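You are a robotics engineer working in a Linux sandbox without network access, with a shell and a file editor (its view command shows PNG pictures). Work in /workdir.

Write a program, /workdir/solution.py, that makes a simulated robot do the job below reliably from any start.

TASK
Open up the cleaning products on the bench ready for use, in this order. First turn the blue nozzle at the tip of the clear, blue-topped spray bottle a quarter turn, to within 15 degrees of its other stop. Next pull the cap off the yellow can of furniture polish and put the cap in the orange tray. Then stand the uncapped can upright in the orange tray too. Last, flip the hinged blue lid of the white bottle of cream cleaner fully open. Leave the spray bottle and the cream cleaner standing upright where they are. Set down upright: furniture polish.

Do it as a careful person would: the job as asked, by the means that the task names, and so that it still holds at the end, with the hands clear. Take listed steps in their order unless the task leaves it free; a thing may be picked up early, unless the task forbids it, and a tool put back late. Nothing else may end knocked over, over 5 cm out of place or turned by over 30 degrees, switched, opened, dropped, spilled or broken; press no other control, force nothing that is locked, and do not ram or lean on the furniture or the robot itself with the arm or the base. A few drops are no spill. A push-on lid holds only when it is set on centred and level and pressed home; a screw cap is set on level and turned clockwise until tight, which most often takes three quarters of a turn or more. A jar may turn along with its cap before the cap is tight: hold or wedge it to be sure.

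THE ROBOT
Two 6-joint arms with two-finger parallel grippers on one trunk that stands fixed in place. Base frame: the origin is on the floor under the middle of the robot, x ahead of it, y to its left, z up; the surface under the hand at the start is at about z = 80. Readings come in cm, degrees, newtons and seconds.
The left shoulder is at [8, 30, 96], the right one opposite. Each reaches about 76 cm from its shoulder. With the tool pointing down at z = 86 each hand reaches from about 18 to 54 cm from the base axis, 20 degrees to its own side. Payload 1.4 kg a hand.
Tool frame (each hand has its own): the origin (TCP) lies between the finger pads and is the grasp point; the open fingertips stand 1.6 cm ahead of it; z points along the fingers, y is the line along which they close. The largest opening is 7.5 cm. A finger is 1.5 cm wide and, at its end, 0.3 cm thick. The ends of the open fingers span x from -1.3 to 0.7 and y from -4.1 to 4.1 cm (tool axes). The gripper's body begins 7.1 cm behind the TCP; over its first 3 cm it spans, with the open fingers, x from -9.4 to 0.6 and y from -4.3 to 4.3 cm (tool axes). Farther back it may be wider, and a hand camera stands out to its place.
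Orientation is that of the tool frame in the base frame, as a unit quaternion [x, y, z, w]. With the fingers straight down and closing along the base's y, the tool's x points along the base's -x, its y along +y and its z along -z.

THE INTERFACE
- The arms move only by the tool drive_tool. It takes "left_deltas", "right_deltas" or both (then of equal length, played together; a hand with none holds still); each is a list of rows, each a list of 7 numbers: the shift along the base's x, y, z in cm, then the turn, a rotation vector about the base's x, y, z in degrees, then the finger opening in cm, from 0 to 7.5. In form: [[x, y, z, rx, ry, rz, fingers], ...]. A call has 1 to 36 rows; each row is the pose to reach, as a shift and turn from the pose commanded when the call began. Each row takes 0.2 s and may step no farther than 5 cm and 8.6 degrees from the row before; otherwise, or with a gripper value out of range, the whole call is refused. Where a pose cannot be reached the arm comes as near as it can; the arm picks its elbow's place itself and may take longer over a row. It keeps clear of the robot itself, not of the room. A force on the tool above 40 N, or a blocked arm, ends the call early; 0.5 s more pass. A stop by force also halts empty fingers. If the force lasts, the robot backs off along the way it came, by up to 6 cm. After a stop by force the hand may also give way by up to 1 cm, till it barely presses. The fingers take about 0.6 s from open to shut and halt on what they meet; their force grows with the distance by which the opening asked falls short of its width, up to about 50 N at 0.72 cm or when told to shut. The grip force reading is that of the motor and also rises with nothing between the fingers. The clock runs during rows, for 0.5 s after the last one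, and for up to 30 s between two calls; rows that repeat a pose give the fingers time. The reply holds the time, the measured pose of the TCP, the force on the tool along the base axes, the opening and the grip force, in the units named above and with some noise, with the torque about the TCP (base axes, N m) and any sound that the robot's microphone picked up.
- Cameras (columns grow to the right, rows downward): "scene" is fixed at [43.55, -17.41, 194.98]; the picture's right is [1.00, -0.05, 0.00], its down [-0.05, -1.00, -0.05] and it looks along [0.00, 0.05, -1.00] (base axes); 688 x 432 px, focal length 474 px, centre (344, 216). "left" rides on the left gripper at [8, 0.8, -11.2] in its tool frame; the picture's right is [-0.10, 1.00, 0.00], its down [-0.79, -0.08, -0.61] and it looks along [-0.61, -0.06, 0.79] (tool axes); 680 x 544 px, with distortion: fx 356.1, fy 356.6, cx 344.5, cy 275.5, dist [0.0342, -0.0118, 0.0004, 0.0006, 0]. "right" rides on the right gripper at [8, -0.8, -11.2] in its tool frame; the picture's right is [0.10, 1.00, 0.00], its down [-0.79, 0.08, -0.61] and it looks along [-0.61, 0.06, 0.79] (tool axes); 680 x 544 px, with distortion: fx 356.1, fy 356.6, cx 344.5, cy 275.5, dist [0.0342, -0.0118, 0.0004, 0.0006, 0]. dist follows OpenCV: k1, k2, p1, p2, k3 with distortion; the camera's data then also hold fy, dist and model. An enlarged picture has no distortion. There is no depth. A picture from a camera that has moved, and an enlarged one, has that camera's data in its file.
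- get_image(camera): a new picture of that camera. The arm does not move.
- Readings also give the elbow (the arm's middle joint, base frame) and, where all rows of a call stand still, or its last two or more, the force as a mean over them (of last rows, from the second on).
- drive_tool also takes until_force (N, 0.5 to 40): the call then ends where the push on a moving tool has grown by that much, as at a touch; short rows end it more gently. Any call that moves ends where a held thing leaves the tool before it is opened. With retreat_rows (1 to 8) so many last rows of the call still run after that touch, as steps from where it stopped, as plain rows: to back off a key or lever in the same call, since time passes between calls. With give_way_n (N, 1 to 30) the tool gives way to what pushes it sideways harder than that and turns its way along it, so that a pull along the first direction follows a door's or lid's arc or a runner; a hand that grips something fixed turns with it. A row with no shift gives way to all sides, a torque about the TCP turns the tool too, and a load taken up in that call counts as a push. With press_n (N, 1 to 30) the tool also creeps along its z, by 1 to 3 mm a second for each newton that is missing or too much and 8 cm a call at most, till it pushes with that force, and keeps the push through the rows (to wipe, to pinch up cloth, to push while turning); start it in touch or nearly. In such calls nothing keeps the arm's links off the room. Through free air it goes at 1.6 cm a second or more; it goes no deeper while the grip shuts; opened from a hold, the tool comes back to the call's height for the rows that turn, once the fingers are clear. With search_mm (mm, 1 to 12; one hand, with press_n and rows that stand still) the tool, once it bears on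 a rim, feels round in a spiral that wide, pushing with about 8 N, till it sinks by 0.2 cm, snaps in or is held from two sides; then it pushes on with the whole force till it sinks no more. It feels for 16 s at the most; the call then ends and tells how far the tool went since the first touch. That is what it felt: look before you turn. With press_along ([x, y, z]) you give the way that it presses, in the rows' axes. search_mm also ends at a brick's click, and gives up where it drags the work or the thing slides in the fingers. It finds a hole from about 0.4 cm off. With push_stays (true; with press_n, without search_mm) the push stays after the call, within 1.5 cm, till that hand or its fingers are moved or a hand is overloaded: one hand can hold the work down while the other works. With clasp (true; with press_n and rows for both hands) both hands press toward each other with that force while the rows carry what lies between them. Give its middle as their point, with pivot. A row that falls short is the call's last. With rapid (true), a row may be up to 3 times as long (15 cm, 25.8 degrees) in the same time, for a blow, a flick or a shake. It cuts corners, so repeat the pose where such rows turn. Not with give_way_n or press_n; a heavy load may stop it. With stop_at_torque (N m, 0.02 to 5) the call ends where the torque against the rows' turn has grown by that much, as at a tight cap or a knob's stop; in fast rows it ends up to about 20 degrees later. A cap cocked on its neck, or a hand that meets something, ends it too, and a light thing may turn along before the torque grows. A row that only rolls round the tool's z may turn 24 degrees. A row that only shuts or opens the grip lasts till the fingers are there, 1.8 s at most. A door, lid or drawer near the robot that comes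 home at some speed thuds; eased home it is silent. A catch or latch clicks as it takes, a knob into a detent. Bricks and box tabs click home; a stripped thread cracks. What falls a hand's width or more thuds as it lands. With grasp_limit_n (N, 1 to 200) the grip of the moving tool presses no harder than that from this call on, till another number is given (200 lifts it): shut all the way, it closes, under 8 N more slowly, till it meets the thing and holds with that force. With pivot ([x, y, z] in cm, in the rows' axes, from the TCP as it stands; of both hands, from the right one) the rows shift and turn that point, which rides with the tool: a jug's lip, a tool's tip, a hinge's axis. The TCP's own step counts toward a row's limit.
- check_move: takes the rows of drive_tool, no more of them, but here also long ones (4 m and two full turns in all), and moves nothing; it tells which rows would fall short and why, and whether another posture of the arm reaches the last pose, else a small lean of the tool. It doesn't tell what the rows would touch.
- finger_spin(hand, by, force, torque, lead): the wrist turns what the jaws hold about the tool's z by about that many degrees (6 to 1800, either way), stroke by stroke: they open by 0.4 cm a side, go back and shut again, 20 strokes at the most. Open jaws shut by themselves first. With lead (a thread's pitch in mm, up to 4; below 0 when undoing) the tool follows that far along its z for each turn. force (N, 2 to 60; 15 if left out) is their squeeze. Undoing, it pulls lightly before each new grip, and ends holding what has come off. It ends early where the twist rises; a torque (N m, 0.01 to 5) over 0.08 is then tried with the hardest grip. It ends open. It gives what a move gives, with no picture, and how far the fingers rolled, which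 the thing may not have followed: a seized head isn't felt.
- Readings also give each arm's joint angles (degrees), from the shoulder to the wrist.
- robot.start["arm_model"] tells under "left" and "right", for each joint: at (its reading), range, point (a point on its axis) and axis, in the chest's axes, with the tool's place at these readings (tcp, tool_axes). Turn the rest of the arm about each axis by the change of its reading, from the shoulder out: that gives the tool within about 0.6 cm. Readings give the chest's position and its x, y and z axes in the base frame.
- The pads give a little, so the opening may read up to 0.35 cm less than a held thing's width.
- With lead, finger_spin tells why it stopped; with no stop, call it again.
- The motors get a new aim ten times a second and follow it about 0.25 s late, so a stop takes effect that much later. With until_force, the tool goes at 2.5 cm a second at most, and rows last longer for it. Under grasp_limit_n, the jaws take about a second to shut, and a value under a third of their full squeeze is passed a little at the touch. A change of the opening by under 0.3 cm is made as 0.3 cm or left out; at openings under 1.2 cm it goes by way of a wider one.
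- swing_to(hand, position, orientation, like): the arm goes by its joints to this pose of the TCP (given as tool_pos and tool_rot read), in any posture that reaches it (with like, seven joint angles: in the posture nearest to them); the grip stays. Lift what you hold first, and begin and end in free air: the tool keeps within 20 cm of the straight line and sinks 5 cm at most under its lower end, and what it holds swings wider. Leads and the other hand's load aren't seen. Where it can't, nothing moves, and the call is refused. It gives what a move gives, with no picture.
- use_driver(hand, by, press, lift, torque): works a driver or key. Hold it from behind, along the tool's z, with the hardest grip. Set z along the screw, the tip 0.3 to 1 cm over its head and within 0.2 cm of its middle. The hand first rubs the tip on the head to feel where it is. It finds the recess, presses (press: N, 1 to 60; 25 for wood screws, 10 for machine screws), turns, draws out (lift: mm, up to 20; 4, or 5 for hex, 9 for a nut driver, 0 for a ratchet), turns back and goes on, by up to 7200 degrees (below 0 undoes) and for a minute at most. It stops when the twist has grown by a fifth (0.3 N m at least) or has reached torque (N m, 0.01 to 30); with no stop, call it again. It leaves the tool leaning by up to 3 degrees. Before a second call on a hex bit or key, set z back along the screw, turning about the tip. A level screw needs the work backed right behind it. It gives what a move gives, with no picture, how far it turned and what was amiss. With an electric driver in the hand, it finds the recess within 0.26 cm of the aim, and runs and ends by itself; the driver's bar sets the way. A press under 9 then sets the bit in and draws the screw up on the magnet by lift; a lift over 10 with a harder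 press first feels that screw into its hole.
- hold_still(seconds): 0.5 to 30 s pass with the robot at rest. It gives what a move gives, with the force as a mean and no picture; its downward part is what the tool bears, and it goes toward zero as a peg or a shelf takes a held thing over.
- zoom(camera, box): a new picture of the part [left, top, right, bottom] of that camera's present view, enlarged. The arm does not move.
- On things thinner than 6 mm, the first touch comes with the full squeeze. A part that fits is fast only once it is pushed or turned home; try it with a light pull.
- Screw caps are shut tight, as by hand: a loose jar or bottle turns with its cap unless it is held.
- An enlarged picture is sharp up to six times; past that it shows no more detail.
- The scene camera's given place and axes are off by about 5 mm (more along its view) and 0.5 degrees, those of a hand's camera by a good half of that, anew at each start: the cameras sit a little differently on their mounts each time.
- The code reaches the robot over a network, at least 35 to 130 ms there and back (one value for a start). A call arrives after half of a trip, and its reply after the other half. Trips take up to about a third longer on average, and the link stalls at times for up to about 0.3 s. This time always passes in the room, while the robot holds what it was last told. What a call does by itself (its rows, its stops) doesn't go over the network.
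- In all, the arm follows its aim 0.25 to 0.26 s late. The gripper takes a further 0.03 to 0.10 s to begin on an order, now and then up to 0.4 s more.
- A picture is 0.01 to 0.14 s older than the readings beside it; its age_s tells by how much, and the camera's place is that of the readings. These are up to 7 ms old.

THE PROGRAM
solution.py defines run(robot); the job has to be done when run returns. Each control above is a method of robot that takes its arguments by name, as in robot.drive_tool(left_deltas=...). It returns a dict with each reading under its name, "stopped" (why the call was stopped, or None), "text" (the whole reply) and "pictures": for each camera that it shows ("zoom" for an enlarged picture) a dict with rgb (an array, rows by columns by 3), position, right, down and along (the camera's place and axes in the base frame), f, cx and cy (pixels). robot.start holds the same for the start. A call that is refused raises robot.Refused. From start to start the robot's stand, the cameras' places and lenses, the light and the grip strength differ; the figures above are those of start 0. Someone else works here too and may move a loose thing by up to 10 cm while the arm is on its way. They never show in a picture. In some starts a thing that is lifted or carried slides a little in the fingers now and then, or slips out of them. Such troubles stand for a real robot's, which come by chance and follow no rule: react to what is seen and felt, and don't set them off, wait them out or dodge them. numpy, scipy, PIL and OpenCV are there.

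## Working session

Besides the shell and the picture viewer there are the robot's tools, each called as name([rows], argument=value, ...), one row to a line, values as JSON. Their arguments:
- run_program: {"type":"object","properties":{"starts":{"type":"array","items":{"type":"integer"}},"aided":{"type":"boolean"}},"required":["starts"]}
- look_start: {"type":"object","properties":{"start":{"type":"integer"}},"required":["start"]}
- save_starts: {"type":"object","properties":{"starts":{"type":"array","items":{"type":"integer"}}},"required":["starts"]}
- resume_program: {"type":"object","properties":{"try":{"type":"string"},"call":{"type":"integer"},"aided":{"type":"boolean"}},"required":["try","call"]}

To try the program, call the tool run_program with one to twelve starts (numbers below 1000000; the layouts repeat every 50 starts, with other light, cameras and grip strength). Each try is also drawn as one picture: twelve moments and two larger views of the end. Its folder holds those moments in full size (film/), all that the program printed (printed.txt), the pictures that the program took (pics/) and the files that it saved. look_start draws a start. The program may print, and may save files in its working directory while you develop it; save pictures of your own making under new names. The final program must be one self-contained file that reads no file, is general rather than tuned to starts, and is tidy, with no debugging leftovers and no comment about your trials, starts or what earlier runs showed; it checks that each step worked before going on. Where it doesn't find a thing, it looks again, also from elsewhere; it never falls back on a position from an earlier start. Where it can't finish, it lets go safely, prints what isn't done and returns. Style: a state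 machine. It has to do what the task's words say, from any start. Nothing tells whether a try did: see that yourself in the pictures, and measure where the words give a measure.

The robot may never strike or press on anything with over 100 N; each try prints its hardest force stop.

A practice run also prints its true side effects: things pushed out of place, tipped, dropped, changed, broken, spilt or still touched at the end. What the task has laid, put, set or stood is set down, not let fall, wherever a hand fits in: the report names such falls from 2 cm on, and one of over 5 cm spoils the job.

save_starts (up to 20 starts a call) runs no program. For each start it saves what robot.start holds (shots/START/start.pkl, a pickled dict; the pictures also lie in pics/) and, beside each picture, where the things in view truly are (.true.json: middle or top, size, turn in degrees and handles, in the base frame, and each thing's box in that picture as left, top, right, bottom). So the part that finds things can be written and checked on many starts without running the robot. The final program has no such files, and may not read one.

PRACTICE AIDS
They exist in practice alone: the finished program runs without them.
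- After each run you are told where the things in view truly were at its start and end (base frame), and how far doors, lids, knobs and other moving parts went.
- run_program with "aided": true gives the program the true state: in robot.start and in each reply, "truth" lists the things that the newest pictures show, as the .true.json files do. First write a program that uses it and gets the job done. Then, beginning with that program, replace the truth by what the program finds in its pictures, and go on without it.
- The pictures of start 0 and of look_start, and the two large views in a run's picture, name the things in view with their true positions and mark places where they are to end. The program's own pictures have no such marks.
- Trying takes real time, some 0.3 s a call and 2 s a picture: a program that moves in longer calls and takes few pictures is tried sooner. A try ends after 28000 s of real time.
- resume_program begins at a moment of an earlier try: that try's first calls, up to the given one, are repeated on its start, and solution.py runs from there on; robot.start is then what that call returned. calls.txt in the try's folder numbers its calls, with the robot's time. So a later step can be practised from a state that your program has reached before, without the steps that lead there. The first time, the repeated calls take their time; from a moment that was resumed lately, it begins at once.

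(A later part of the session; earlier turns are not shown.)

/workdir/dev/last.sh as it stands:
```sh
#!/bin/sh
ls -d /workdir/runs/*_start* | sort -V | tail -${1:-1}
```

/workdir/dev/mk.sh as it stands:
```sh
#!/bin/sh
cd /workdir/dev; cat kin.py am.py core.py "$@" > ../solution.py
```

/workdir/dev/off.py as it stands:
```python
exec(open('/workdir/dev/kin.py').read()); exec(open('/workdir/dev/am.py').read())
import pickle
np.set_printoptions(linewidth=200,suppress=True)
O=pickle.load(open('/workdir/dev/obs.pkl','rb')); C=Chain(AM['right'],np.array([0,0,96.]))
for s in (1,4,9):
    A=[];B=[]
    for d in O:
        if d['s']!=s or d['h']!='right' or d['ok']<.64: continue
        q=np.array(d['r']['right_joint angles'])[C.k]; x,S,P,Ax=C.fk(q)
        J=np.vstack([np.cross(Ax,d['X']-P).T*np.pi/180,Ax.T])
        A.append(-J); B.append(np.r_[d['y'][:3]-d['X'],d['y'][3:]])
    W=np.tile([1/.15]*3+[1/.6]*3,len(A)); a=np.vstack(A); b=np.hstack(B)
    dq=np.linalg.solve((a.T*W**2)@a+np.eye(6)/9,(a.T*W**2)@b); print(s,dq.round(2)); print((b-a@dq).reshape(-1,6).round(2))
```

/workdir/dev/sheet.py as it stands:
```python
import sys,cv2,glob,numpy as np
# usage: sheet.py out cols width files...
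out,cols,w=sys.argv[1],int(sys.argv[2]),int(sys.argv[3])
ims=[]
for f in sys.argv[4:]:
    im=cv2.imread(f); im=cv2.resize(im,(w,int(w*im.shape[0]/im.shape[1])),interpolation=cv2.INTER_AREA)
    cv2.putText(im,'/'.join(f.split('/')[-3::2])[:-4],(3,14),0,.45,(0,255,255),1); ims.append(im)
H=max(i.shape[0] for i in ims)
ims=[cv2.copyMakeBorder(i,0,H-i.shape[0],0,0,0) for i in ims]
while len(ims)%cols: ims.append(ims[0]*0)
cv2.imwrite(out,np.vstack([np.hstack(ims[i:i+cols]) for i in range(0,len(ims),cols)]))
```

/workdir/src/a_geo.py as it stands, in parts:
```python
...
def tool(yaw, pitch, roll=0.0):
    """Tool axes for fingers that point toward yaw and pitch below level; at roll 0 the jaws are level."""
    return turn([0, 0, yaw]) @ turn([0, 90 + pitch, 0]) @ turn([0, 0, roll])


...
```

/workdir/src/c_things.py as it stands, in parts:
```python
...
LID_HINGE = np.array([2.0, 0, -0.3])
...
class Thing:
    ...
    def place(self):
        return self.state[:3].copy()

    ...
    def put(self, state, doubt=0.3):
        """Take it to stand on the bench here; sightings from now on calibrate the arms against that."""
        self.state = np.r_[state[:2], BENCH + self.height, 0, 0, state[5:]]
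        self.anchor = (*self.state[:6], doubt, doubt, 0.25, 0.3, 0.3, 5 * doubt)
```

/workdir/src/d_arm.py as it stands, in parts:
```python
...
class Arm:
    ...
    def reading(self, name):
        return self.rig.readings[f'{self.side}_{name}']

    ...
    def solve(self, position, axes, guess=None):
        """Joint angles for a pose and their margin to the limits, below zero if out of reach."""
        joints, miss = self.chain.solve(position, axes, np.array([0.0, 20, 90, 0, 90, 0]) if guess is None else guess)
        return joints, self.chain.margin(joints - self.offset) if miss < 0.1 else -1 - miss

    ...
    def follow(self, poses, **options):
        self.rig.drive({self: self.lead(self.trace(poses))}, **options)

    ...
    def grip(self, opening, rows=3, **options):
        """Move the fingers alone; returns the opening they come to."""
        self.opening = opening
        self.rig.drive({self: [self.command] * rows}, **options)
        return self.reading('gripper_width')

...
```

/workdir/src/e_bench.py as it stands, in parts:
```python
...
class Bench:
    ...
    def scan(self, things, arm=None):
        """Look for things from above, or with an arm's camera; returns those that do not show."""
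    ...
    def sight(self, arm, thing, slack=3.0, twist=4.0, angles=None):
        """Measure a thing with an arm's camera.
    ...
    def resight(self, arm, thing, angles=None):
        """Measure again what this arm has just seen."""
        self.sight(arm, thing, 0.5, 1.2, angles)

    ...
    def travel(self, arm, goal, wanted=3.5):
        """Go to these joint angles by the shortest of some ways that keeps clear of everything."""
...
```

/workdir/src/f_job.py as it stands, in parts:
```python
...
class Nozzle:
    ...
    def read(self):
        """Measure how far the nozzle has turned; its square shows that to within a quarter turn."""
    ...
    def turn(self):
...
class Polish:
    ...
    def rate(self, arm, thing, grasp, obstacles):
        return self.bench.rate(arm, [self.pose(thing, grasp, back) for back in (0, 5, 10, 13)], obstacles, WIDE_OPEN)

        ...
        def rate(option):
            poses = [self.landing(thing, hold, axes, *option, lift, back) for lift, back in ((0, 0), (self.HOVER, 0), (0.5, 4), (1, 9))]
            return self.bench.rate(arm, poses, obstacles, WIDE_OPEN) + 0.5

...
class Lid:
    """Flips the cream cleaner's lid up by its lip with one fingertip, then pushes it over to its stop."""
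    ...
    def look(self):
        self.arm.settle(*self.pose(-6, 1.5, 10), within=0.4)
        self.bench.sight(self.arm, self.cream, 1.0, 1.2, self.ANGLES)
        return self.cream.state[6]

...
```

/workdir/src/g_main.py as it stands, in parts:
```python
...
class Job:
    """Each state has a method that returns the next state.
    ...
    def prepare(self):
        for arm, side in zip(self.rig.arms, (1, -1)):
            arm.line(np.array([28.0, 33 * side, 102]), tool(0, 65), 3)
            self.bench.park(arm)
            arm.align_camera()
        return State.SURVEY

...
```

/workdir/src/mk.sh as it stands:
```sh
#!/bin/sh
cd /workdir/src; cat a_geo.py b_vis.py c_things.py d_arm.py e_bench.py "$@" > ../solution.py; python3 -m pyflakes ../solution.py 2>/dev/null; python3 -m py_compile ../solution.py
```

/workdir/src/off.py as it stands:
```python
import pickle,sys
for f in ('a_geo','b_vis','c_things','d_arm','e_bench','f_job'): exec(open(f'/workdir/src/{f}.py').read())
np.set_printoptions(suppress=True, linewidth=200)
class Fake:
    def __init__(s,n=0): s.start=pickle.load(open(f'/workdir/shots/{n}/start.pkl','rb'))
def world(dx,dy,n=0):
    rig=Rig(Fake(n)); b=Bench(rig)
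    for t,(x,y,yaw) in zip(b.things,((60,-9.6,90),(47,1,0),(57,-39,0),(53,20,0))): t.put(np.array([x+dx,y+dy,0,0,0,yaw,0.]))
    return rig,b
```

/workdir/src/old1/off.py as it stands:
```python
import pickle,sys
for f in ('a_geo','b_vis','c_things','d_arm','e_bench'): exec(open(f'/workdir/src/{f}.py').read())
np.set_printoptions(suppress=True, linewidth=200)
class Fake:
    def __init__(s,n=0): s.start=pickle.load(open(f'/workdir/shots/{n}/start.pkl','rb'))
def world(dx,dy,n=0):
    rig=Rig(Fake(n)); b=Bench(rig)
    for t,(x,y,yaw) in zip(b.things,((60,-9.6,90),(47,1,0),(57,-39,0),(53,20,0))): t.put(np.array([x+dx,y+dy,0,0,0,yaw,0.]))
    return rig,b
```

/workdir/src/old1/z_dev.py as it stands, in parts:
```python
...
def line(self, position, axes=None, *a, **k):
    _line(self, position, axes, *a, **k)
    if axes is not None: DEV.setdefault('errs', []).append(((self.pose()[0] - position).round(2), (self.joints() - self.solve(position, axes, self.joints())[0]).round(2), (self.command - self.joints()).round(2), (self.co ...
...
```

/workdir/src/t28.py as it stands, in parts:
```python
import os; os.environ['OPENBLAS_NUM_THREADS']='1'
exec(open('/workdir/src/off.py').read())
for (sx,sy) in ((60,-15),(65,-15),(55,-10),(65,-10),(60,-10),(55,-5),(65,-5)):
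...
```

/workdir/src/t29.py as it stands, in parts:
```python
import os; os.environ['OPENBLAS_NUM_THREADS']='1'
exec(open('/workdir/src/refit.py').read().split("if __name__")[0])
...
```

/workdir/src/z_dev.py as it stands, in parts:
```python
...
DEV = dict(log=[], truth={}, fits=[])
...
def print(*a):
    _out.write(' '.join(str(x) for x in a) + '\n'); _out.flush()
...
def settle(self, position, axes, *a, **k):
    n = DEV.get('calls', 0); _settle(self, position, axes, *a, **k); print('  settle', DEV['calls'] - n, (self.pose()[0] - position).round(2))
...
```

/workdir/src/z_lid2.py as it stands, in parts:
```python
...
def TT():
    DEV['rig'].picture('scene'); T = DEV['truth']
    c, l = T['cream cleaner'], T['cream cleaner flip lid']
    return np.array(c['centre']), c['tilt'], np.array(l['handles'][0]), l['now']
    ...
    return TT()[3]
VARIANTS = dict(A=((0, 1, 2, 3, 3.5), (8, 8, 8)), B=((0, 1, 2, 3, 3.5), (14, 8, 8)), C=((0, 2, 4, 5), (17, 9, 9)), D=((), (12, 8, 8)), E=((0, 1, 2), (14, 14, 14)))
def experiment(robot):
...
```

run_program(starts=[531,649], aided=true)

```text
start 531: the program ran to its end; ended at 47 s after 65 calls; force stops 0; side effects: cream cleaner lid is still touched; picture: runs/049_start531/film.png
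truly, at the start (base frame, cm): blue nozzle middle [65.0, 0.4, 106.4], turned to 0.0 degrees (shut 0.0, open 90.0); furniture polish can middle [52.0, 11.0, 89.7], turned -90.0 degrees; tray top [58.0, 30.0, 80.4], turned 0.0 degrees; cream cleaner flip lid middle [62.0, -29.0, 101.0], turned to -0.0 degrees (shut 0.0, open 150.0); plastic tray middle [58.0, 30.0, 82.6], turned 0.0 degrees; cream cleaner middle [62.0, -29.0, 90.3], turned -90.0 degrees; lid middle [52.0, 11.0, 99.0], turned -90.0 degrees; checked cloth middle [63.4, 31.0, 80.7], its own corners [[69.6, 37.7, 80.9], [69.2, 38.0, 81.0], [69.4, 36.2, 81.3], [68.9, 36.1, 81.3]], 26% lying open; blue-topped spray bottle middle [65.0, -5.0, 90.7], turned -90.0 degrees; top drawer middle [69.0, 47.0, 68.6], slid to 0.0 (shut 0.0, open 47.5); spray head middle [65.0, -4.8, 94.1], turned -90.0 degrees; blue trigger middle [65.0, 0.5, 102.8], turned to -0.0 degrees (shut 0.0, open 30.0)
truly, at the end (base frame, cm): blue nozzle middle [65.0, 0.4, 106.4], turned to 0.0 degrees (shut 0.0, open 90.0); furniture polish can middle [52.0, 11.0, 89.7], turned -90.0 degrees; tray top [58.0, 30.0, 80.4], turned 0.0 degrees; cream cleaner flip lid middle [61.7, -29.0, 101.0], turned to 0.3 degrees (shut 0.0, open 150.0); cream cleaner middle [61.7, -29.0, 90.3], turned -90.0 degrees; spray head middle [65.0, -4.8, 94.1], turned -90.0 degrees; blue-topped spray bottle middle [65.0, -5.0, 90.7], turned -90.0 degrees; blue trigger middle [65.0, 0.5, 102.8], turned to -0.0 degrees (shut 0.0, open 30.0); sponge middle [89.0, -21.0, 81.6]; nail brush middle [90.0, -34.0, 81.7], turned -20.0 degrees; lid middle [52.0, 11.0, 99.0], turned -90.0 degrees; plastic tray middle [58.0, 30.0, 82.6], turned 0.0 degrees; kitchen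 cleaner trigger middle [101.7, -28.6, 102.5], turned to -0.0 degrees (shut 0.0, open 20.0); scrubbing brush middle [90.7, -51.9, 84.2], turned -10.0 degrees
truly, parts that move: blue nozzle turns from 0 (shut) to 90 (open) degrees: 0 at the start, 0 to 0 on the way, 0 at the end; cream cleaner flip lid turns from 0 (shut) to 150 (open) degrees: -0 at the start, -0 to 0.8 on the way, 0.3 at the end; top drawer slides from 0 (shut) to 475 (open) mm: 0 at the start, 0 to 0 on the way, 0 at the end; blue trigger turns from 0 (shut) to 30 (open) degrees: -0 at the start, -0 to -0 on the way, -0 at the end; kitchen cleaner trigger turns from 0 (shut) to 20 (open) degrees: -0 at the start, -0 to -0 on the way, -0 at the end

start 649: the program ran to its end; ended at 46 s after 57 calls; force stops 0; side effects: none; picture: runs/049_start649/film.png
truly, at the start (base frame, cm): blue nozzle middle [55.0, 0.4, 106.4], turned to 0.0 degrees (shut 0.0, open 90.0); furniture polish can middle [42.0, 11.0, 89.7], turned -90.0 degrees; tray top [48.0, 30.0, 80.4], turned 0.0 degrees; cream cleaner flip lid middle [52.0, -29.0, 101.0], turned to -0.0 degrees (shut 0.0, open 150.0); plastic tray middle [48.0, 30.0, 82.6], turned 0.0 degrees; checked cloth middle [53.4, 31.0, 80.7], its own corners [[59.6, 37.7, 80.9], [59.2, 38.0, 81.0], [59.4, 36.2, 81.3], [58.9, 36.1, 81.3]], 26% lying open; cream cleaner middle [52.0, -29.0, 90.3], turned -90.0 degrees; lid middle [42.0, 11.0, 99.0], turned -90.0 degrees; blue-topped spray bottle middle [55.0, -5.0, 90.7], turned -90.0 degrees; blue trigger middle [55.0, 0.5, 102.8], turned to -0.0 degrees (shut 0.0, open 30.0); spray head middle [55.0, -4.8, 94.1], turned -90.0 degrees; measuring jug middle [82.5, 25.0, 87.2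], turned 110.0 degrees
truly, at the end (base frame, cm): blue nozzle middle [55.0, 0.4, 106.4], turned to 0.0 degrees (shut 0.0, open 90.0); furniture polish can middle [42.0, 11.0, 89.7], turned -90.0 degrees; tray top [48.0, 30.0, 80.4], turned 0.0 degrees; cream cleaner flip lid middle [51.3, -29.2, 102.8], turned to 80.1 degrees (shut 0.0, open 150.0); cream cleaner middle [49.8, -29.2, 90.3], turned -90.0 degrees; spray head middle [55.0, -4.8, 94.1], turned -90.0 degrees; blue trigger middle [55.0, 0.5, 102.8], turned to -0.0 degrees (shut 0.0, open 30.0); blue-topped spray bottle middle [55.0, -5.0, 90.7], turned -90.0 degrees; plastic tray middle [48.0, 30.0, 82.6], turned 0.0 degrees; lid middle [42.0, 11.0, 99.0], turned -90.0 degrees; checked cloth middle [53.4, 31.0, 80.7], its own corners [[59.6, 37.7, 80.9], [59.2, 38.0, 81.0], [59.4, 36.2, 81.3], [58.9, 36.1, 81.3]], 26% lying open; nail brush middle [80.0, -34.0, 81.7], turned -20.0 degrees; sponge middle [79.0, -21.0, 81.6]; kitchen cleaner trigger middle [91.7, -28.6, 102.5], turned to -0.0 degrees (shut 0.0, open 20.0)
truly, parts that move: blue nozzle turns from 0 (shut) to 90 (open) degrees: 0 at the start, 0 to 0 on the way, 0 at the end; cream cleaner flip lid turns from 0 (shut) to 150 (open) degrees: -0 at the start, -0 to 80.1 on the way, 80.1 at the end; blue trigger turns from 0 (shut) to 30 (open) degrees: -0 at the start, -0 to -0 on the way, -0 at the end; kitchen cleaner trigger turns from 0 (shut) to 20 (open) degrees: -0 at the start, -0 to -0 on the way, -0 at the end
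```

```bash
cd /workdir; for d in $(dev/last.sh 2); do echo $d; grep "^X\|Error\|Trouble\|Refused" $d/out.txt | sed 's/ q \[.*//' | cut -c1-250; done; ls $d/pics | tail
```

```text
/workdir/runs/049_start531
X in tip [-1.64  0.06 -0.61] bottle [0.2 0.  0. ] 1 lip [0.4 0.  0.1] -0.0 F [-3.2, -1.2, 0.6]
X lead/N [-0.02 -0.    1.05] [ 0.   -0.35 -0.29 -1.31 -0.   -0.25]
X 5 tip [-1.72  0.14 -0.11] bottle [0.2 0.  0. ] 1 lip [0.4 0.  0.1] 0.6 F [2.4, 0.8, -7.1]
X None ['right_still pressing with: 4']
X 4 tip [-1.78  0.08 -0.08] bottle [0.1 0.  0. ] 1 lip [0.3 0.  0.1] 0.6 F [-0.5, -0.2, -7.4]
X None ['right_still pressing with: 5']
X 5 tip [-1.8   0.11 -0.05] bottle [0.1 0.  0. ] 1 lip [0.3 0.  0.1] 0.7 F [0.4, 0.8, -9.2]
X None ['right_still pressing with: 6']
X 6 tip [-1.78  0.08 -0.  ] bottle [0.1 0.  0. ] 1 lip [0.2 0.  0.1] 0.7 F [2.0, 0.7, -9.3]
X stopped in row 4 (right hand): the arm was blocked (hand on something outside); the commanded pose is now the measured one []
X 7 tip [-1.96  0.13 -1.  ] bottle [-0.1  0.   0. ] 1 lip [0.1 0.  0. ] -0.0 F [1.0, 0.4, -0.2]
X None ['right_still pressing with: 8']
X 8 tip [-2.01  0.11 -0.36] bottle [-0.1  0.   0. ] 1 lip [0. 0. 0.] 0.1 F [-0.8, -0.1, -4.6]
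X None ['right_still pressing with: 9']
X 9 tip [-2.2   0.17 -0.3 ] bottle [-0.3  0.   0. ] 0 lip [-0.3  0.   0. ] 0.3 F [-0.3, 0.3, -5.6]
/workdir/runs/049_start649
X in tip [-1.65  0.12 -0.76] bottle [0.2 0.  0. ] 1 lip [0.4 0.  0.1] -0.0 F [-3.6, -0.1, 1.6]
X lead/N [0.06 0.01 0.95] [ 0.   -0.29 -0.27 -1.31 -0.   -0.25]
X 5 tip [-1.78  0.11 -0.09] bottle [0.2 0.  0. ] 1 lip [0.3 0.  0.1] 0.5 F [0.1, -0.2, -7.8]
X None ['right_still pressing with: 4']
X 4 tip [-1.82  0.1   0.04] bottle [0.1 0.  0. ] 1 lip [0.3 0.  0.1] 0.5 F [-1.2, -0.2, -7.6]
X None ['right_still pressing with: 5']
X 5 tip [-1.86  0.11  0.06] bottle [0.1 0.  0. ] 1 lip [0.3 0.  0.1] 0.8 F [-0.4, -0.3, -8.7]
X None ['right_still pressing with: 6']
X 6 tip [-1.89  0.18  0.13] bottle [-0.1  0.   0. ] 2 lip [0.2 0.  0.2] 0.8 F [-2.0, -0.8, -9.1]
X None ['right_still pressing with: 7']
X 7 tip [-1.89  0.1   0.28] bottle [-0.6 -0.1  0.1] 4 lip [0.2 0.  0.3] 0.8 F [0.2, -0.2, -9.4]
X None ['right_still pressing with: 8']
X 8 tip [-1.5   0.19  8.02] bottle [-1.3 -0.2  0. ] 3 lip [ 2.9 -0.2  4.1] 80.1 F [0.3, -0.1, -2.8]
054_scene.json
054_scene.png
055_scene.json
055_scene.png
057_scene.json
057_scene.png
058_zoom.json
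058_zoom.png
059_scene.json
059_scene.png
```

```bash
cd /workdir/src; python3 - <<'E'
s=open('z_lid2.py').read()
i=s.index("VARIANTS"); j=s.index("def run")
s=s[:i]+'''
def across(L, skew, back=0.0, angle=0.0, z=0.15):
    frame = turn([0, 0, L.cream.state[5]]); swing = turn([0, angle, 0])
    axes = swing @ tool(-skew, 3)
    return L.cream.place + frame @ (LID_HINGE + swing @ ([-0.2, 0, z] - LID_HINGE) - back * axes[:, 2]), frame @ axes
def experiment(robot):
    j = Job(robot); DEV['rig'] = j.rig; j.prepare(); j.bench.scan(j.bench.things)
    L, b, arm = j.lid, j.bench, j.rig.right
    obstacles = b.obstacles(arm, but=[L.cream])
    for skew in (40, 50, 60, 70, 80, 90): print('X rate', skew, [round(b.rate(arm, [across(L, skew, k, a)], obstacles, 7.5), 1) for k, a in ((13, 0), (9, 0), (0, 0), (0, 35), (5, 35))])
    skew = 60
    b.travel(arm, arm.solve(*across(L, skew, 11))[0]); b.sight(arm, L.cream)
    for back in (8, 5):
        arm.settle(*across(L, skew, back), within=0.3); b.resight(arm, L.cream)
    arm.settle(*across(L, skew), step=1); c0, _, h0, _ = TT()
    def show(tag):
        c, t, h, n = TT(); print('X', tag, 'bottle', (c - c0).round(1), t, 'lip', (h - h0).round(1), n, 'w', arm.reading('gripper_width'), 'M', arm.reading('moment'))
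    arm.look(L.cream.place[None], 3)
    arm.grip(0, grasp_limit_n=25); show('grip'); arm.look(L.cream.place[None], 3)
    for a in range(5, 41, 5):
        arm.follow([across(L, skew, 0, t) for t in (a - 2.5, a)]); show(a)
        if TT()[1] > 6: break
    arm.look(L.cream.place[None], 3)
    arm.grip(6.5, rows=5); show('open'); arm.line(*across(L, skew, 8, a), step=1); show('out'); arm.look(L.cream.place[None], 3)
'''+s[j:]
open('z_lid4.py','w').write(s)
E
./mk.sh f_job.py g_main.py z_dev.py z_lid4.py
```

```text
(no output)
```

run_program(starts=[531,649], aided=true)

```text
start 531: the program ran to its end; ended at 48 s after 54 calls; force stops 0; side effects: cream cleaner lid is still touched; picture: runs/050_start531/film.png
truly, at the start (base frame, cm): blue nozzle middle [65.0, 0.4, 106.4], turned to 0.0 degrees (shut 0.0, open 90.0); furniture polish can middle [52.0, 11.0, 89.7], turned -90.0 degrees; tray top [58.0, 30.0, 80.4], turned 0.0 degrees; cream cleaner flip lid middle [62.0, -29.0, 101.0], turned to -0.0 degrees (shut 0.0, open 150.0); plastic tray middle [58.0, 30.0, 82.6], turned 0.0 degrees; cream cleaner middle [62.0, -29.0, 90.3], turned -90.0 degrees; lid middle [52.0, 11.0, 99.0], turned -90.0 degrees; checked cloth middle [63.4, 31.0, 80.7], its own corners [[69.6, 37.7, 80.9], [69.2, 38.0, 81.0], [69.4, 36.2, 81.3], [68.9, 36.1, 81.3]], 26% lying open; blue-topped spray bottle middle [65.0, -5.0, 90.7], turned -90.0 degrees; top drawer middle [69.0, 47.0, 68.6], slid to 0.0 (shut 0.0, open 47.5); spray head middle [65.0, -4.8, 94.1], turned -90.0 degrees; blue trigger middle [65.0, 0.5, 102.8], turned to -0.0 degrees (shut 0.0, open 30.0)
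truly, at the end (base frame, cm): blue nozzle middle [65.0, 0.4, 106.4], turned to 0.0 degrees (shut 0.0, open 90.0); furniture polish can middle [52.0, 11.0, 89.7], turned -90.0 degrees; tray top [58.0, 30.0, 80.4], turned 0.0 degrees; cream cleaner flip lid middle [62.1, -28.9, 101.9], turned to 24.3 degrees (shut 0.0, open 150.0); cream cleaner middle [61.9, -29.0, 90.3], turned -91.0 degrees; spray head middle [65.0, -4.8, 94.1], turned -90.0 degrees; blue-topped spray bottle middle [65.0, -5.0, 90.7], turned -90.0 degrees; blue trigger middle [65.0, 0.5, 102.8], turned to -0.0 degrees (shut 0.0, open 30.0); nail brush middle [90.0, -34.0, 81.7], turned -20.0 degrees; sponge middle [89.0, -21.0, 81.6]; kitchen cleaner trigger middle [101.7, -28.6, 102.5], turned to -0.0 degrees (shut 0.0, open 20.0); scrubbing brush middle [90.7, -51.9, 84.2], turned -10.0 degrees; lid middle [52.0, 11.0, 99.0], turned -90.0 degrees; kitchen cleaner middle [103.0, -32.0, 93.5], turned -70.0 degrees; plastic tray middle [58.0, 30.0, 82.6], turned 0.0 degrees
truly, parts that move: blue nozzle turns from 0 (shut) to 90 (open) degrees: 0 at the start, 0 to 0 on the way, 0 at the end; cream cleaner flip lid turns from 0 (shut) to 150 (open) degrees: -0 at the start, -0 to 24.3 on the way, 24.3 at the end; top drawer slides from 0 (shut) to 475 (open) mm: 0 at the start, 0 to 0 on the way, 0 at the end; blue trigger turns from 0 (shut) to 30 (open) degrees: -0 at the start, -0 to -0 on the way, -0 at the end; kitchen cleaner trigger turns from 0 (shut) to 20 (open) degrees: -0 at the start, -0 to -0 on the way, -0 at the end

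start 649: the program ran to its end; ended at 28 s after 22 calls; force stops 0; side effects: none; picture: runs/050_start649/film.png
truly, at the start (base frame, cm): blue nozzle middle [55.0, 0.4, 106.4], turned to 0.0 degrees (shut 0.0, open 90.0); furniture polish can middle [42.0, 11.0, 89.7], turned -90.0 degrees; tray top [48.0, 30.0, 80.4], turned 0.0 degrees; cream cleaner flip lid middle [52.0, -29.0, 101.0], turned to -0.0 degrees (shut 0.0, open 150.0); plastic tray middle [48.0, 30.0, 82.6], turned 0.0 degrees; checked cloth middle [53.4, 31.0, 80.7], its own corners [[59.6, 37.7, 80.9], [59.2, 38.0, 81.0], [59.4, 36.2, 81.3], [58.9, 36.1, 81.3]], 26% lying open; cream cleaner middle [52.0, -29.0, 90.3], turned -90.0 degrees; lid middle [42.0, 11.0, 99.0], turned -90.0 degrees; blue-topped spray bottle middle [55.0, -5.0, 90.7], turned -90.0 degrees; blue trigger middle [55.0, 0.5, 102.8], turned to -0.0 degrees (shut 0.0, open 30.0); spray head middle [55.0, -4.8, 94.1], turned -90.0 degrees; measuring jug middle [82.5, 25.0, 87.2], turned 110.0 degrees
truly, at the end (base frame, cm): blue nozzle middle [55.0, 0.4, 106.4], turned to 0.0 degrees (shut 0.0, open 90.0); furniture polish can middle [42.0, 11.0, 89.7], turned -90.0 degrees; tray top [48.0, 30.0, 80.4], turned 0.0 degrees; cream cleaner flip lid middle [52.0, -29.0, 101.0], turned to -0.0 degrees (shut 0.0, open 150.0); cream cleaner middle [52.0, -29.0, 90.3], turned -90.0 degrees; spray head middle [55.0, -4.8, 94.1], turned -90.0 degrees; blue trigger middle [55.0, 0.5, 102.8], turned to -0.0 degrees (shut 0.0, open 30.0); blue-topped spray bottle middle [55.0, -5.0, 90.7], turned -90.0 degrees; lid middle [42.0, 11.0, 99.0], turned -90.0 degrees; plastic tray middle [48.0, 30.0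, 82.6], turned 0.0 degrees; sponge middle [79.0, -21.0, 81.6]; checked cloth middle [53.4, 31.0, 80.7], its own corners [[59.6, 37.7, 80.9], [59.2, 38.0, 81.0], [59.4, 36.2, 81.3], [58.9, 36.1, 81.3]], 26% lying open; kitchen cleaner trigger middle [91.7, -28.6, 102.5], turned to -0.0 degrees (shut 0.0, open 20.0)
truly, parts that move: blue nozzle turns from 0 (shut) to 90 (open) degrees: 0 at the start, 0 to 0 on the way, 0 at the end; cream cleaner flip lid turns from 0 (shut) to 150 (open) degrees: -0 at the start, -0 to -0 on the way, -0 at the end; blue trigger turns from 0 (shut) to 30 (open) degrees: -0 at the start, -0 to -0 on the way, -0 at the end; kitchen cleaner trigger turns from 0 (shut) to 20 (open) degrees: -0 at the start, -0 to -0 on the way, -0 at the end
```

```bash
cd /workdir; for d in $(dev/last.sh 2); do echo $d; grep "^X\|Error\|Trouble\|Refused\|SAID\|FLIP_TOP right" $d/out.txt | cut -c1-200; done; python3 dev/sheet.py pics/s.png 3 420 $(ls $d/pics/*zoom.png | tail -6)
```

```text
/workdir/runs/050_start531
X rate 40 [np.float64(5.6), np.float64(7.4), np.float64(10.7), np.float64(6.0), np.float64(5.9)]
X rate 50 [np.float64(1.9), np.float64(3.5), np.float64(6.9), -inf, -inf]
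X rate 60 [-inf, -inf, np.float64(3.4), -inf, -inf]
X rate 70 [-inf, -inf, -inf, -inf, -inf]
X rate 80 [-inf, -inf, -inf, -inf, -inf]
X rate 90 [-inf, -inf, -inf, -inf, -inf]
  fit5 FLIP_TOP right q 0.69 [ 61.68 -28.65 100.2    1.67  -1.62  -1.69  -0.  ] d [-1.06  1.27 -0.8   1.67 -1.62  0.07 -0.  ]
  fit6 FLIP_TOP right q 0.70 [ 62.02 -30.17 102.21  -0.07   0.18  -1.92  -0.  ] d [-0.63 -0.27  1.25 -0.07  0.18 -0.15  0.  ]
  fit7 FLIP_TOP right q 0.71 [ 62.3  -29.93 101.32   0.06   0.33  -2.     0.  ] d [-0.08  0.05 -0.2   0.06  0.33 -0.23  0.  ]
X grip bottle [-0.1  0.   0. ] 1 lip [-0.2  0.   0. ] -0.0 w 4.25 M [-0.01, -0.03, 0.05]
X 5 bottle [0. 0. 0.] 0 lip [0.1 0.1 0.2] 2.3 w 4.22 M [0.01, -0.19, -0.05]
X 10 bottle [-0.1  0.   0. ] 0 lip [-0.1  0.1  0.7] 10.1 w 4.25 M [0.04, 0.02, -0.04]
X 15 bottle [-0.1  0.   0. ] 0 lip [0.  0.1 1. ] 14.8 w 4.25 M [-0.08, -0.07, -0.07]
X 20 bottle [-0.1  0.   0. ] 0 lip [0.1 0.1 1.4] 19.6 w 4.25 M [-0.1, -0.12, -0.12]
X 25 bottle [-0.1  0.   0. ] 0 lip [0.2 0.1 1.7] 23.9 w 4.25 M [0.1, -0.05, -0.01]
    raise Trouble(f'the {self.side} arm does not reach that far')
<run_path>.Trouble: the right arm does not reach that far
/workdir/runs/050_start649
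X rate 40 [np.float64(2.9), np.float64(5.2), np.float64(9.9), np.float64(10.0), np.float64(8.3)]
X rate 50 [-inf, np.float64(1.5), np.float64(5.9), np.float64(7.3), np.float64(6.6)]
X rate 60 [-inf, -inf, np.float64(2.4), np.float64(3.7), -inf]
X rate 70 [-inf, -inf, -inf, -inf, -inf]
X rate 80 [-inf, -inf, -inf, -inf, -inf]
X rate 90 [-inf, -inf, -inf, -inf, -inf]
  SAID ['right hand out of reach, approached as far as the arm can: row 33 (row 33: joint 5 at its end (1 is at the shoulder); short by 1.3 cm and 1.0 degrees)']
  fit5 FLIP_TOP right q 0.65 [ 53.22 -29.1  101.98   1.51  -1.39  -0.75  -0.  ] d [ 1.29  0.85  0.98  1.51 -1.39 -0.12 -0.  ]
    raise Trouble(f'the {self.side} arm does not reach that far')
<run_path>.Trouble: the right arm does not reach that far
```

View /workdir/pics/s.png

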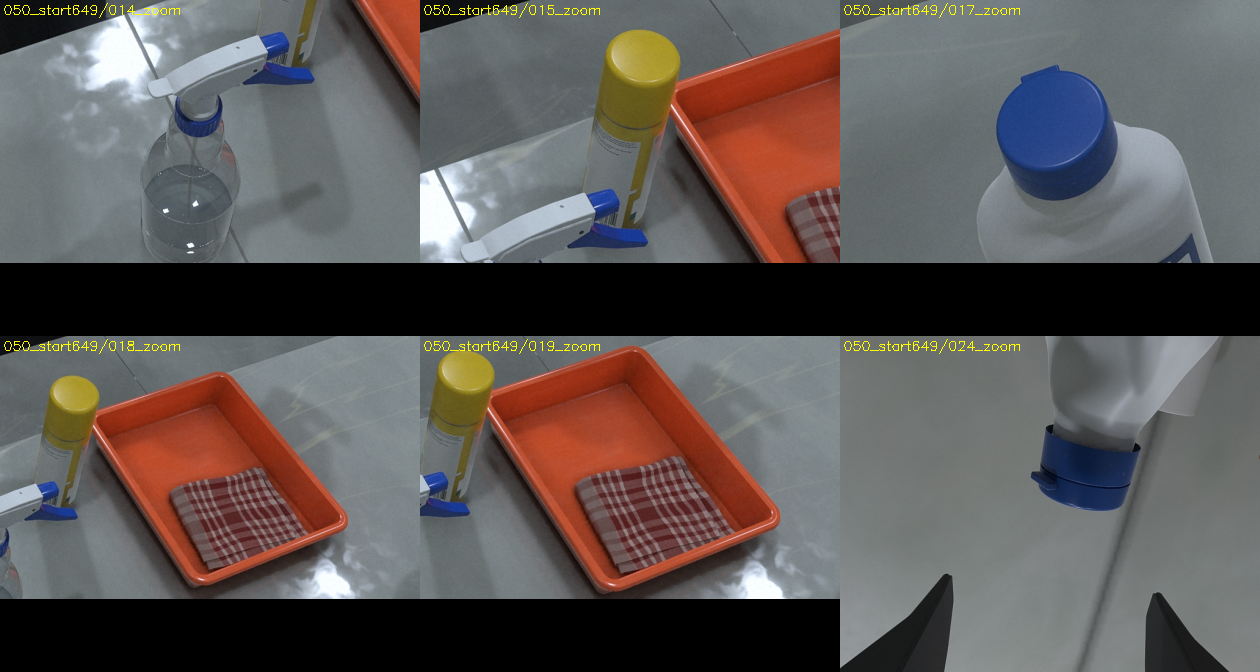

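```bash
cd /workdir/src; cat > t30.py <<'E'
import os; os.environ['OPENBLAS_NUM_THREADS']='1'
exec(open('/workdir/src/off.py').read())
def across(L, skew, pitch, back=0.0, angle=0.0, z=0.0):
    frame = turn([0, 0, L.cream.state[5]]); swing = turn([0, angle, 0])
    axes = swing @ tool(-skew, pitch)
    return L.cream.place + frame @ (LID_HINGE + swing @ ([-0.2, 0, z] - LID_HINGE) - back * axes[:, 2]), frame @ axes
rig,b=world(0,0); arm=rig.right
print(arm.chain.low, arm.chain.high)
for (sx,sy) in ((65,-15),(55,-15),(55,-5),(65,-5)):
    for t,(x,y,yaw) in zip(b.things,((0,5.4,90),(-7,30,0),(-3,-24,0),(-7,35,0))): t.put(np.array([x+sx,y+sy,0,0,0,yaw,0.]))
    L=Lid(b); ob=b.obstacles(arm,but=[b.cream,rig.left]); print('cream',sx-3,sy-24)
    for pitch in (5,15,25,35,45):
        print(pitch,*['%5.1f'%max(-9,b.rate(arm,[across(L,s,pitch,k,a) for k,a in ((11,0),(5,0),(0,0),(0,15),(0,30),(7,30))],ob,7.5)) for s in (-70,-60,-50,40,50,55,60,65,70,80,90)])
E
python3 t30.py
```

```text
[-148.  -88.   22.  -88.    2. -118.] [173. 118. 175.  88. 178. 118.]
cream 62 -39
5  -9.0  -9.0  -9.0   8.6   6.4   5.2   3.4  -9.0  -9.0  -9.0  -9.0
15  -9.0  -9.0  -9.0   5.7  -9.0  -9.0  -9.0  -9.0  -9.0  -9.0  -9.0
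25  -9.0  -9.0  -9.0  -9.0  -9.0  -9.0  -9.0  -9.0  -9.0  -9.0  -9.0
35  -9.0  -9.0  -9.0  -9.0  -9.0  -9.0  -9.0  -9.0  -9.0  -9.0  -9.0
45  -9.0  -9.0  -9.0  -9.0  -9.0  -9.0  -9.0  -9.0  -9.0  -9.0  -9.0
cream 52 -39
5  -9.0  -9.0  -9.0   8.6   5.4   3.5   1.9   1.0  -9.0  -9.0  -9.0
15  -9.0  -9.0  -9.0   8.6   6.3   5.4   2.9  -9.0  -9.0  -9.0  -9.0
25  -9.0  -9.0  -9.0   5.7   1.4  -9.0  -9.0  -9.0  -9.0  -9.0  -9.0
35  -9.0  -9.0  -9.0  -9.0  -9.0  -9.0  -9.0  -9.0  -9.0  -9.0  -9.0
45  -9.0  -9.0  -9.0  -9.0  -9.0  -9.0  -9.0  -9.0  -9.0  -9.0  -9.0
cream 52 -29
5  -9.0  -9.0   1.7   4.1   1.2  -9.0  -9.0  -9.0  -9.0  -9.0  -9.0
15  -9.0  -9.0   2.0   6.7  -9.0  -9.0  -9.0  -9.0  -9.0  -9.0  -9.0
25  -9.0  -9.0  -9.0  -9.0  -9.0  -9.0  -9.0  -9.0  -9.0  -9.0  -9.0
35  -9.0  -9.0  -9.0  -9.0  -9.0  -9.0  -9.0  -9.0  -9.0  -9.0  -9.0
45  -9.0  -9.0  -9.0  -9.0  -9.0  -9.0  -9.0  -9.0  -9.0  -9.0  -9.0
cream 62 -29
5  -9.0  -9.0   3.9   6.9  -9.0  -9.0  -9.0  -9.0  -9.0  -9.0  -9.0
15  -9.0  -9.0  -9.0  -9.0  -9.0  -9.0  -9.0  -9.0  -9.0  -9.0  -9.0
25  -9.0  -9.0  -9.0  -9.0  -9.0  -9.0  -9.0  -9.0  -9.0  -9.0  -9.0
35  -9.0  -9.0  -9.0  -9.0  -9.0  -9.0  -9.0  -9.0  -9.0  -9.0  -9.0
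45  -9.0  -9.0  -9.0  -9.0  -9.0  -9.0  -9.0  -9.0  -9.0  -9.0  -9.0
```

```bash
cd /workdir/src; cat > t31.py <<'E'
exec(open('t30.py').read().split("print(arm.chain.low")[0])
S=(-55,-50,-45,-40,40,45,50,55,60)
print('   ',*['%5d'%s for s in S])
for (sx,sy) in ((65,-15),(55,-15),(55,-10),(55,-5),(65,-5)):
    for t,(x,y,yaw) in zip(b.things,((0,5.4,90),(-7,30,0),(-3,-24,0),(-7,35,0))): t.put(np.array([x+sx,y+sy,0,0,0,yaw,0.]))
    L=Lid(b); ob=b.obstacles(arm,but=[b.cream,rig.left]); print('cream',sx-3,sy-24)
    for pitch in (-15,-5,5,12):
        print('%3d'%pitch,*['%5.1f'%max(-9,b.rate(arm,[across(L,s,pitch,k,a) for k,a in ((5,0),(0,0),(0,22),(4,22))],ob,7.5)) for s in S])
    for s in (-50,50): print(s,[arm.solve(*across(L,s,3,k,a))[0].round().astype(int).tolist() for k,a in ((5,0),(0,0),(0,22))])
E
python3 t31.py
```

```text
      -55   -50   -45   -40    40    45    50    55    60
cream 62 -39
-15  -9.0  -9.0  -9.0  -9.0  -9.0  -9.0  -9.0  -9.0  -9.0
 -5  -9.0   2.5   4.2   6.0   7.9   8.0   7.3   6.6   5.4
  5  -9.0  -9.0   4.5   6.3   9.0   8.3   7.6   7.0   5.7
 12  -9.0  -9.0  -9.0   1.4   9.2   8.4   7.7   7.1   4.4
-50 [[-31, 38, 84, -14, 9, -18], [-25, 40, 83, -21, 15, -11], [-24, 56, 34, 53, 21, -34]]
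50 [[10, 26, 108, -38, 150, 5], [4, 31, 100, -36, 144, 4], [4, 35, 77, 7, 144, 7]]
cream 52 -39
-15  -9.0  -9.0  -9.0  -9.0  -9.0  -9.0  -9.0  -9.0  -9.0
 -5  -9.0  -9.0  -9.0  -9.0   5.2   4.8   4.3   3.4   1.7
  5  -9.0   1.1   2.2   3.9   9.0   8.3   7.6   6.5   4.6
 12  -9.0  -9.0   4.2   5.5   9.2   8.4   7.7   7.1   6.1
-50 [[-38, 25, 95, 31, 3, -61], [-31, 22, 109, -22, 9, -19], [-29, 31, 75, 50, 18, -48]]
50 [[13, 7, 133, -43, 153, 6], [6, 12, 127, -45, 146, 4], [5, 13, 108, -1, 145, 8]]
cream 52 -34
-15  -9.0  -9.0  -9.0  -9.0  -9.0  -9.0  -9.0  -9.0  -9.0
 -5  -9.0  -9.0  -9.0   2.7   4.5   3.9   2.7  -9.0  -9.0
  5   1.2   2.4   4.1   6.0   9.0   8.0   5.9   4.1   2.4
 12   2.0   4.4   5.7   7.3   9.2   8.4   7.2   5.6   4.4
-50 [[-32, 15, 117, -21, 8, -21], [-25, 18, 117, -34, 15, -11], [-23, 23, 90, 30, 21, -33]]
50 [[21, 9, 129, -39, 161, 9], [14, 14, 125, -42, 153, 6], [13, 15, 104, 7, 151, 15]]
cream 52 -29
-15  -9.0  -9.0  -9.0  -9.0  -9.0  -9.0  -9.0  -9.0  -9.0
 -5  -9.0   1.1   3.0   4.0   3.6   2.2  -9.0  -9.0  -9.0
  5   2.8   4.5   6.4   8.4   7.4   5.4   3.6   2.0   1.0
 12   4.6   6.0   7.7   9.5   8.6   6.8   5.3   4.1  -9.0
-50 [[-26, 11, 126, -35, 15, -12], [-18, 15, 123, -40, 22, -7], [-17, 17, 100, 14, 26, -21]]
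50 [[28, 13, 123, -31, 168, 14], [21, 16, 121, -38, 161, 9], [19, 19, 96, 20, 156, 25]]
cream 62 -29
-15  -9.0  -9.0  -9.0  -9.0  -9.0  -9.0  -9.0  -9.0  -9.0
 -5   4.1   6.0   7.5   7.7   7.7   7.1   5.2   3.4  -9.0
  5   4.4   6.3   8.2  10.2   9.0   7.4   5.5   3.7  -9.0
 12  -9.0   6.4   9.2  11.1   9.2   8.4   2.8  -9.0  -9.0
-50 [[-20, 29, 101, -32, 20, -8], [-14, 34, 96, -32, 26, -6], [-13, 39, 68, 20, 29, -16]]
50 [[22, 31, 99, -30, 162, 9], [17, 35, 94, -31, 156, 7], [16, 41, 65, 25, 153, 19]]
```

```bash
cd /workdir; d=runs/050_start531; python3 dev/sheet.py pics/s.png 3 430 $d/fit05.jpg $d/fit06.jpg $d/fit07.jpg $(ls $d/pics/*zoom.png | tail -2) runs/046_start531/fit104.jpg
```

```text
(no output)
```

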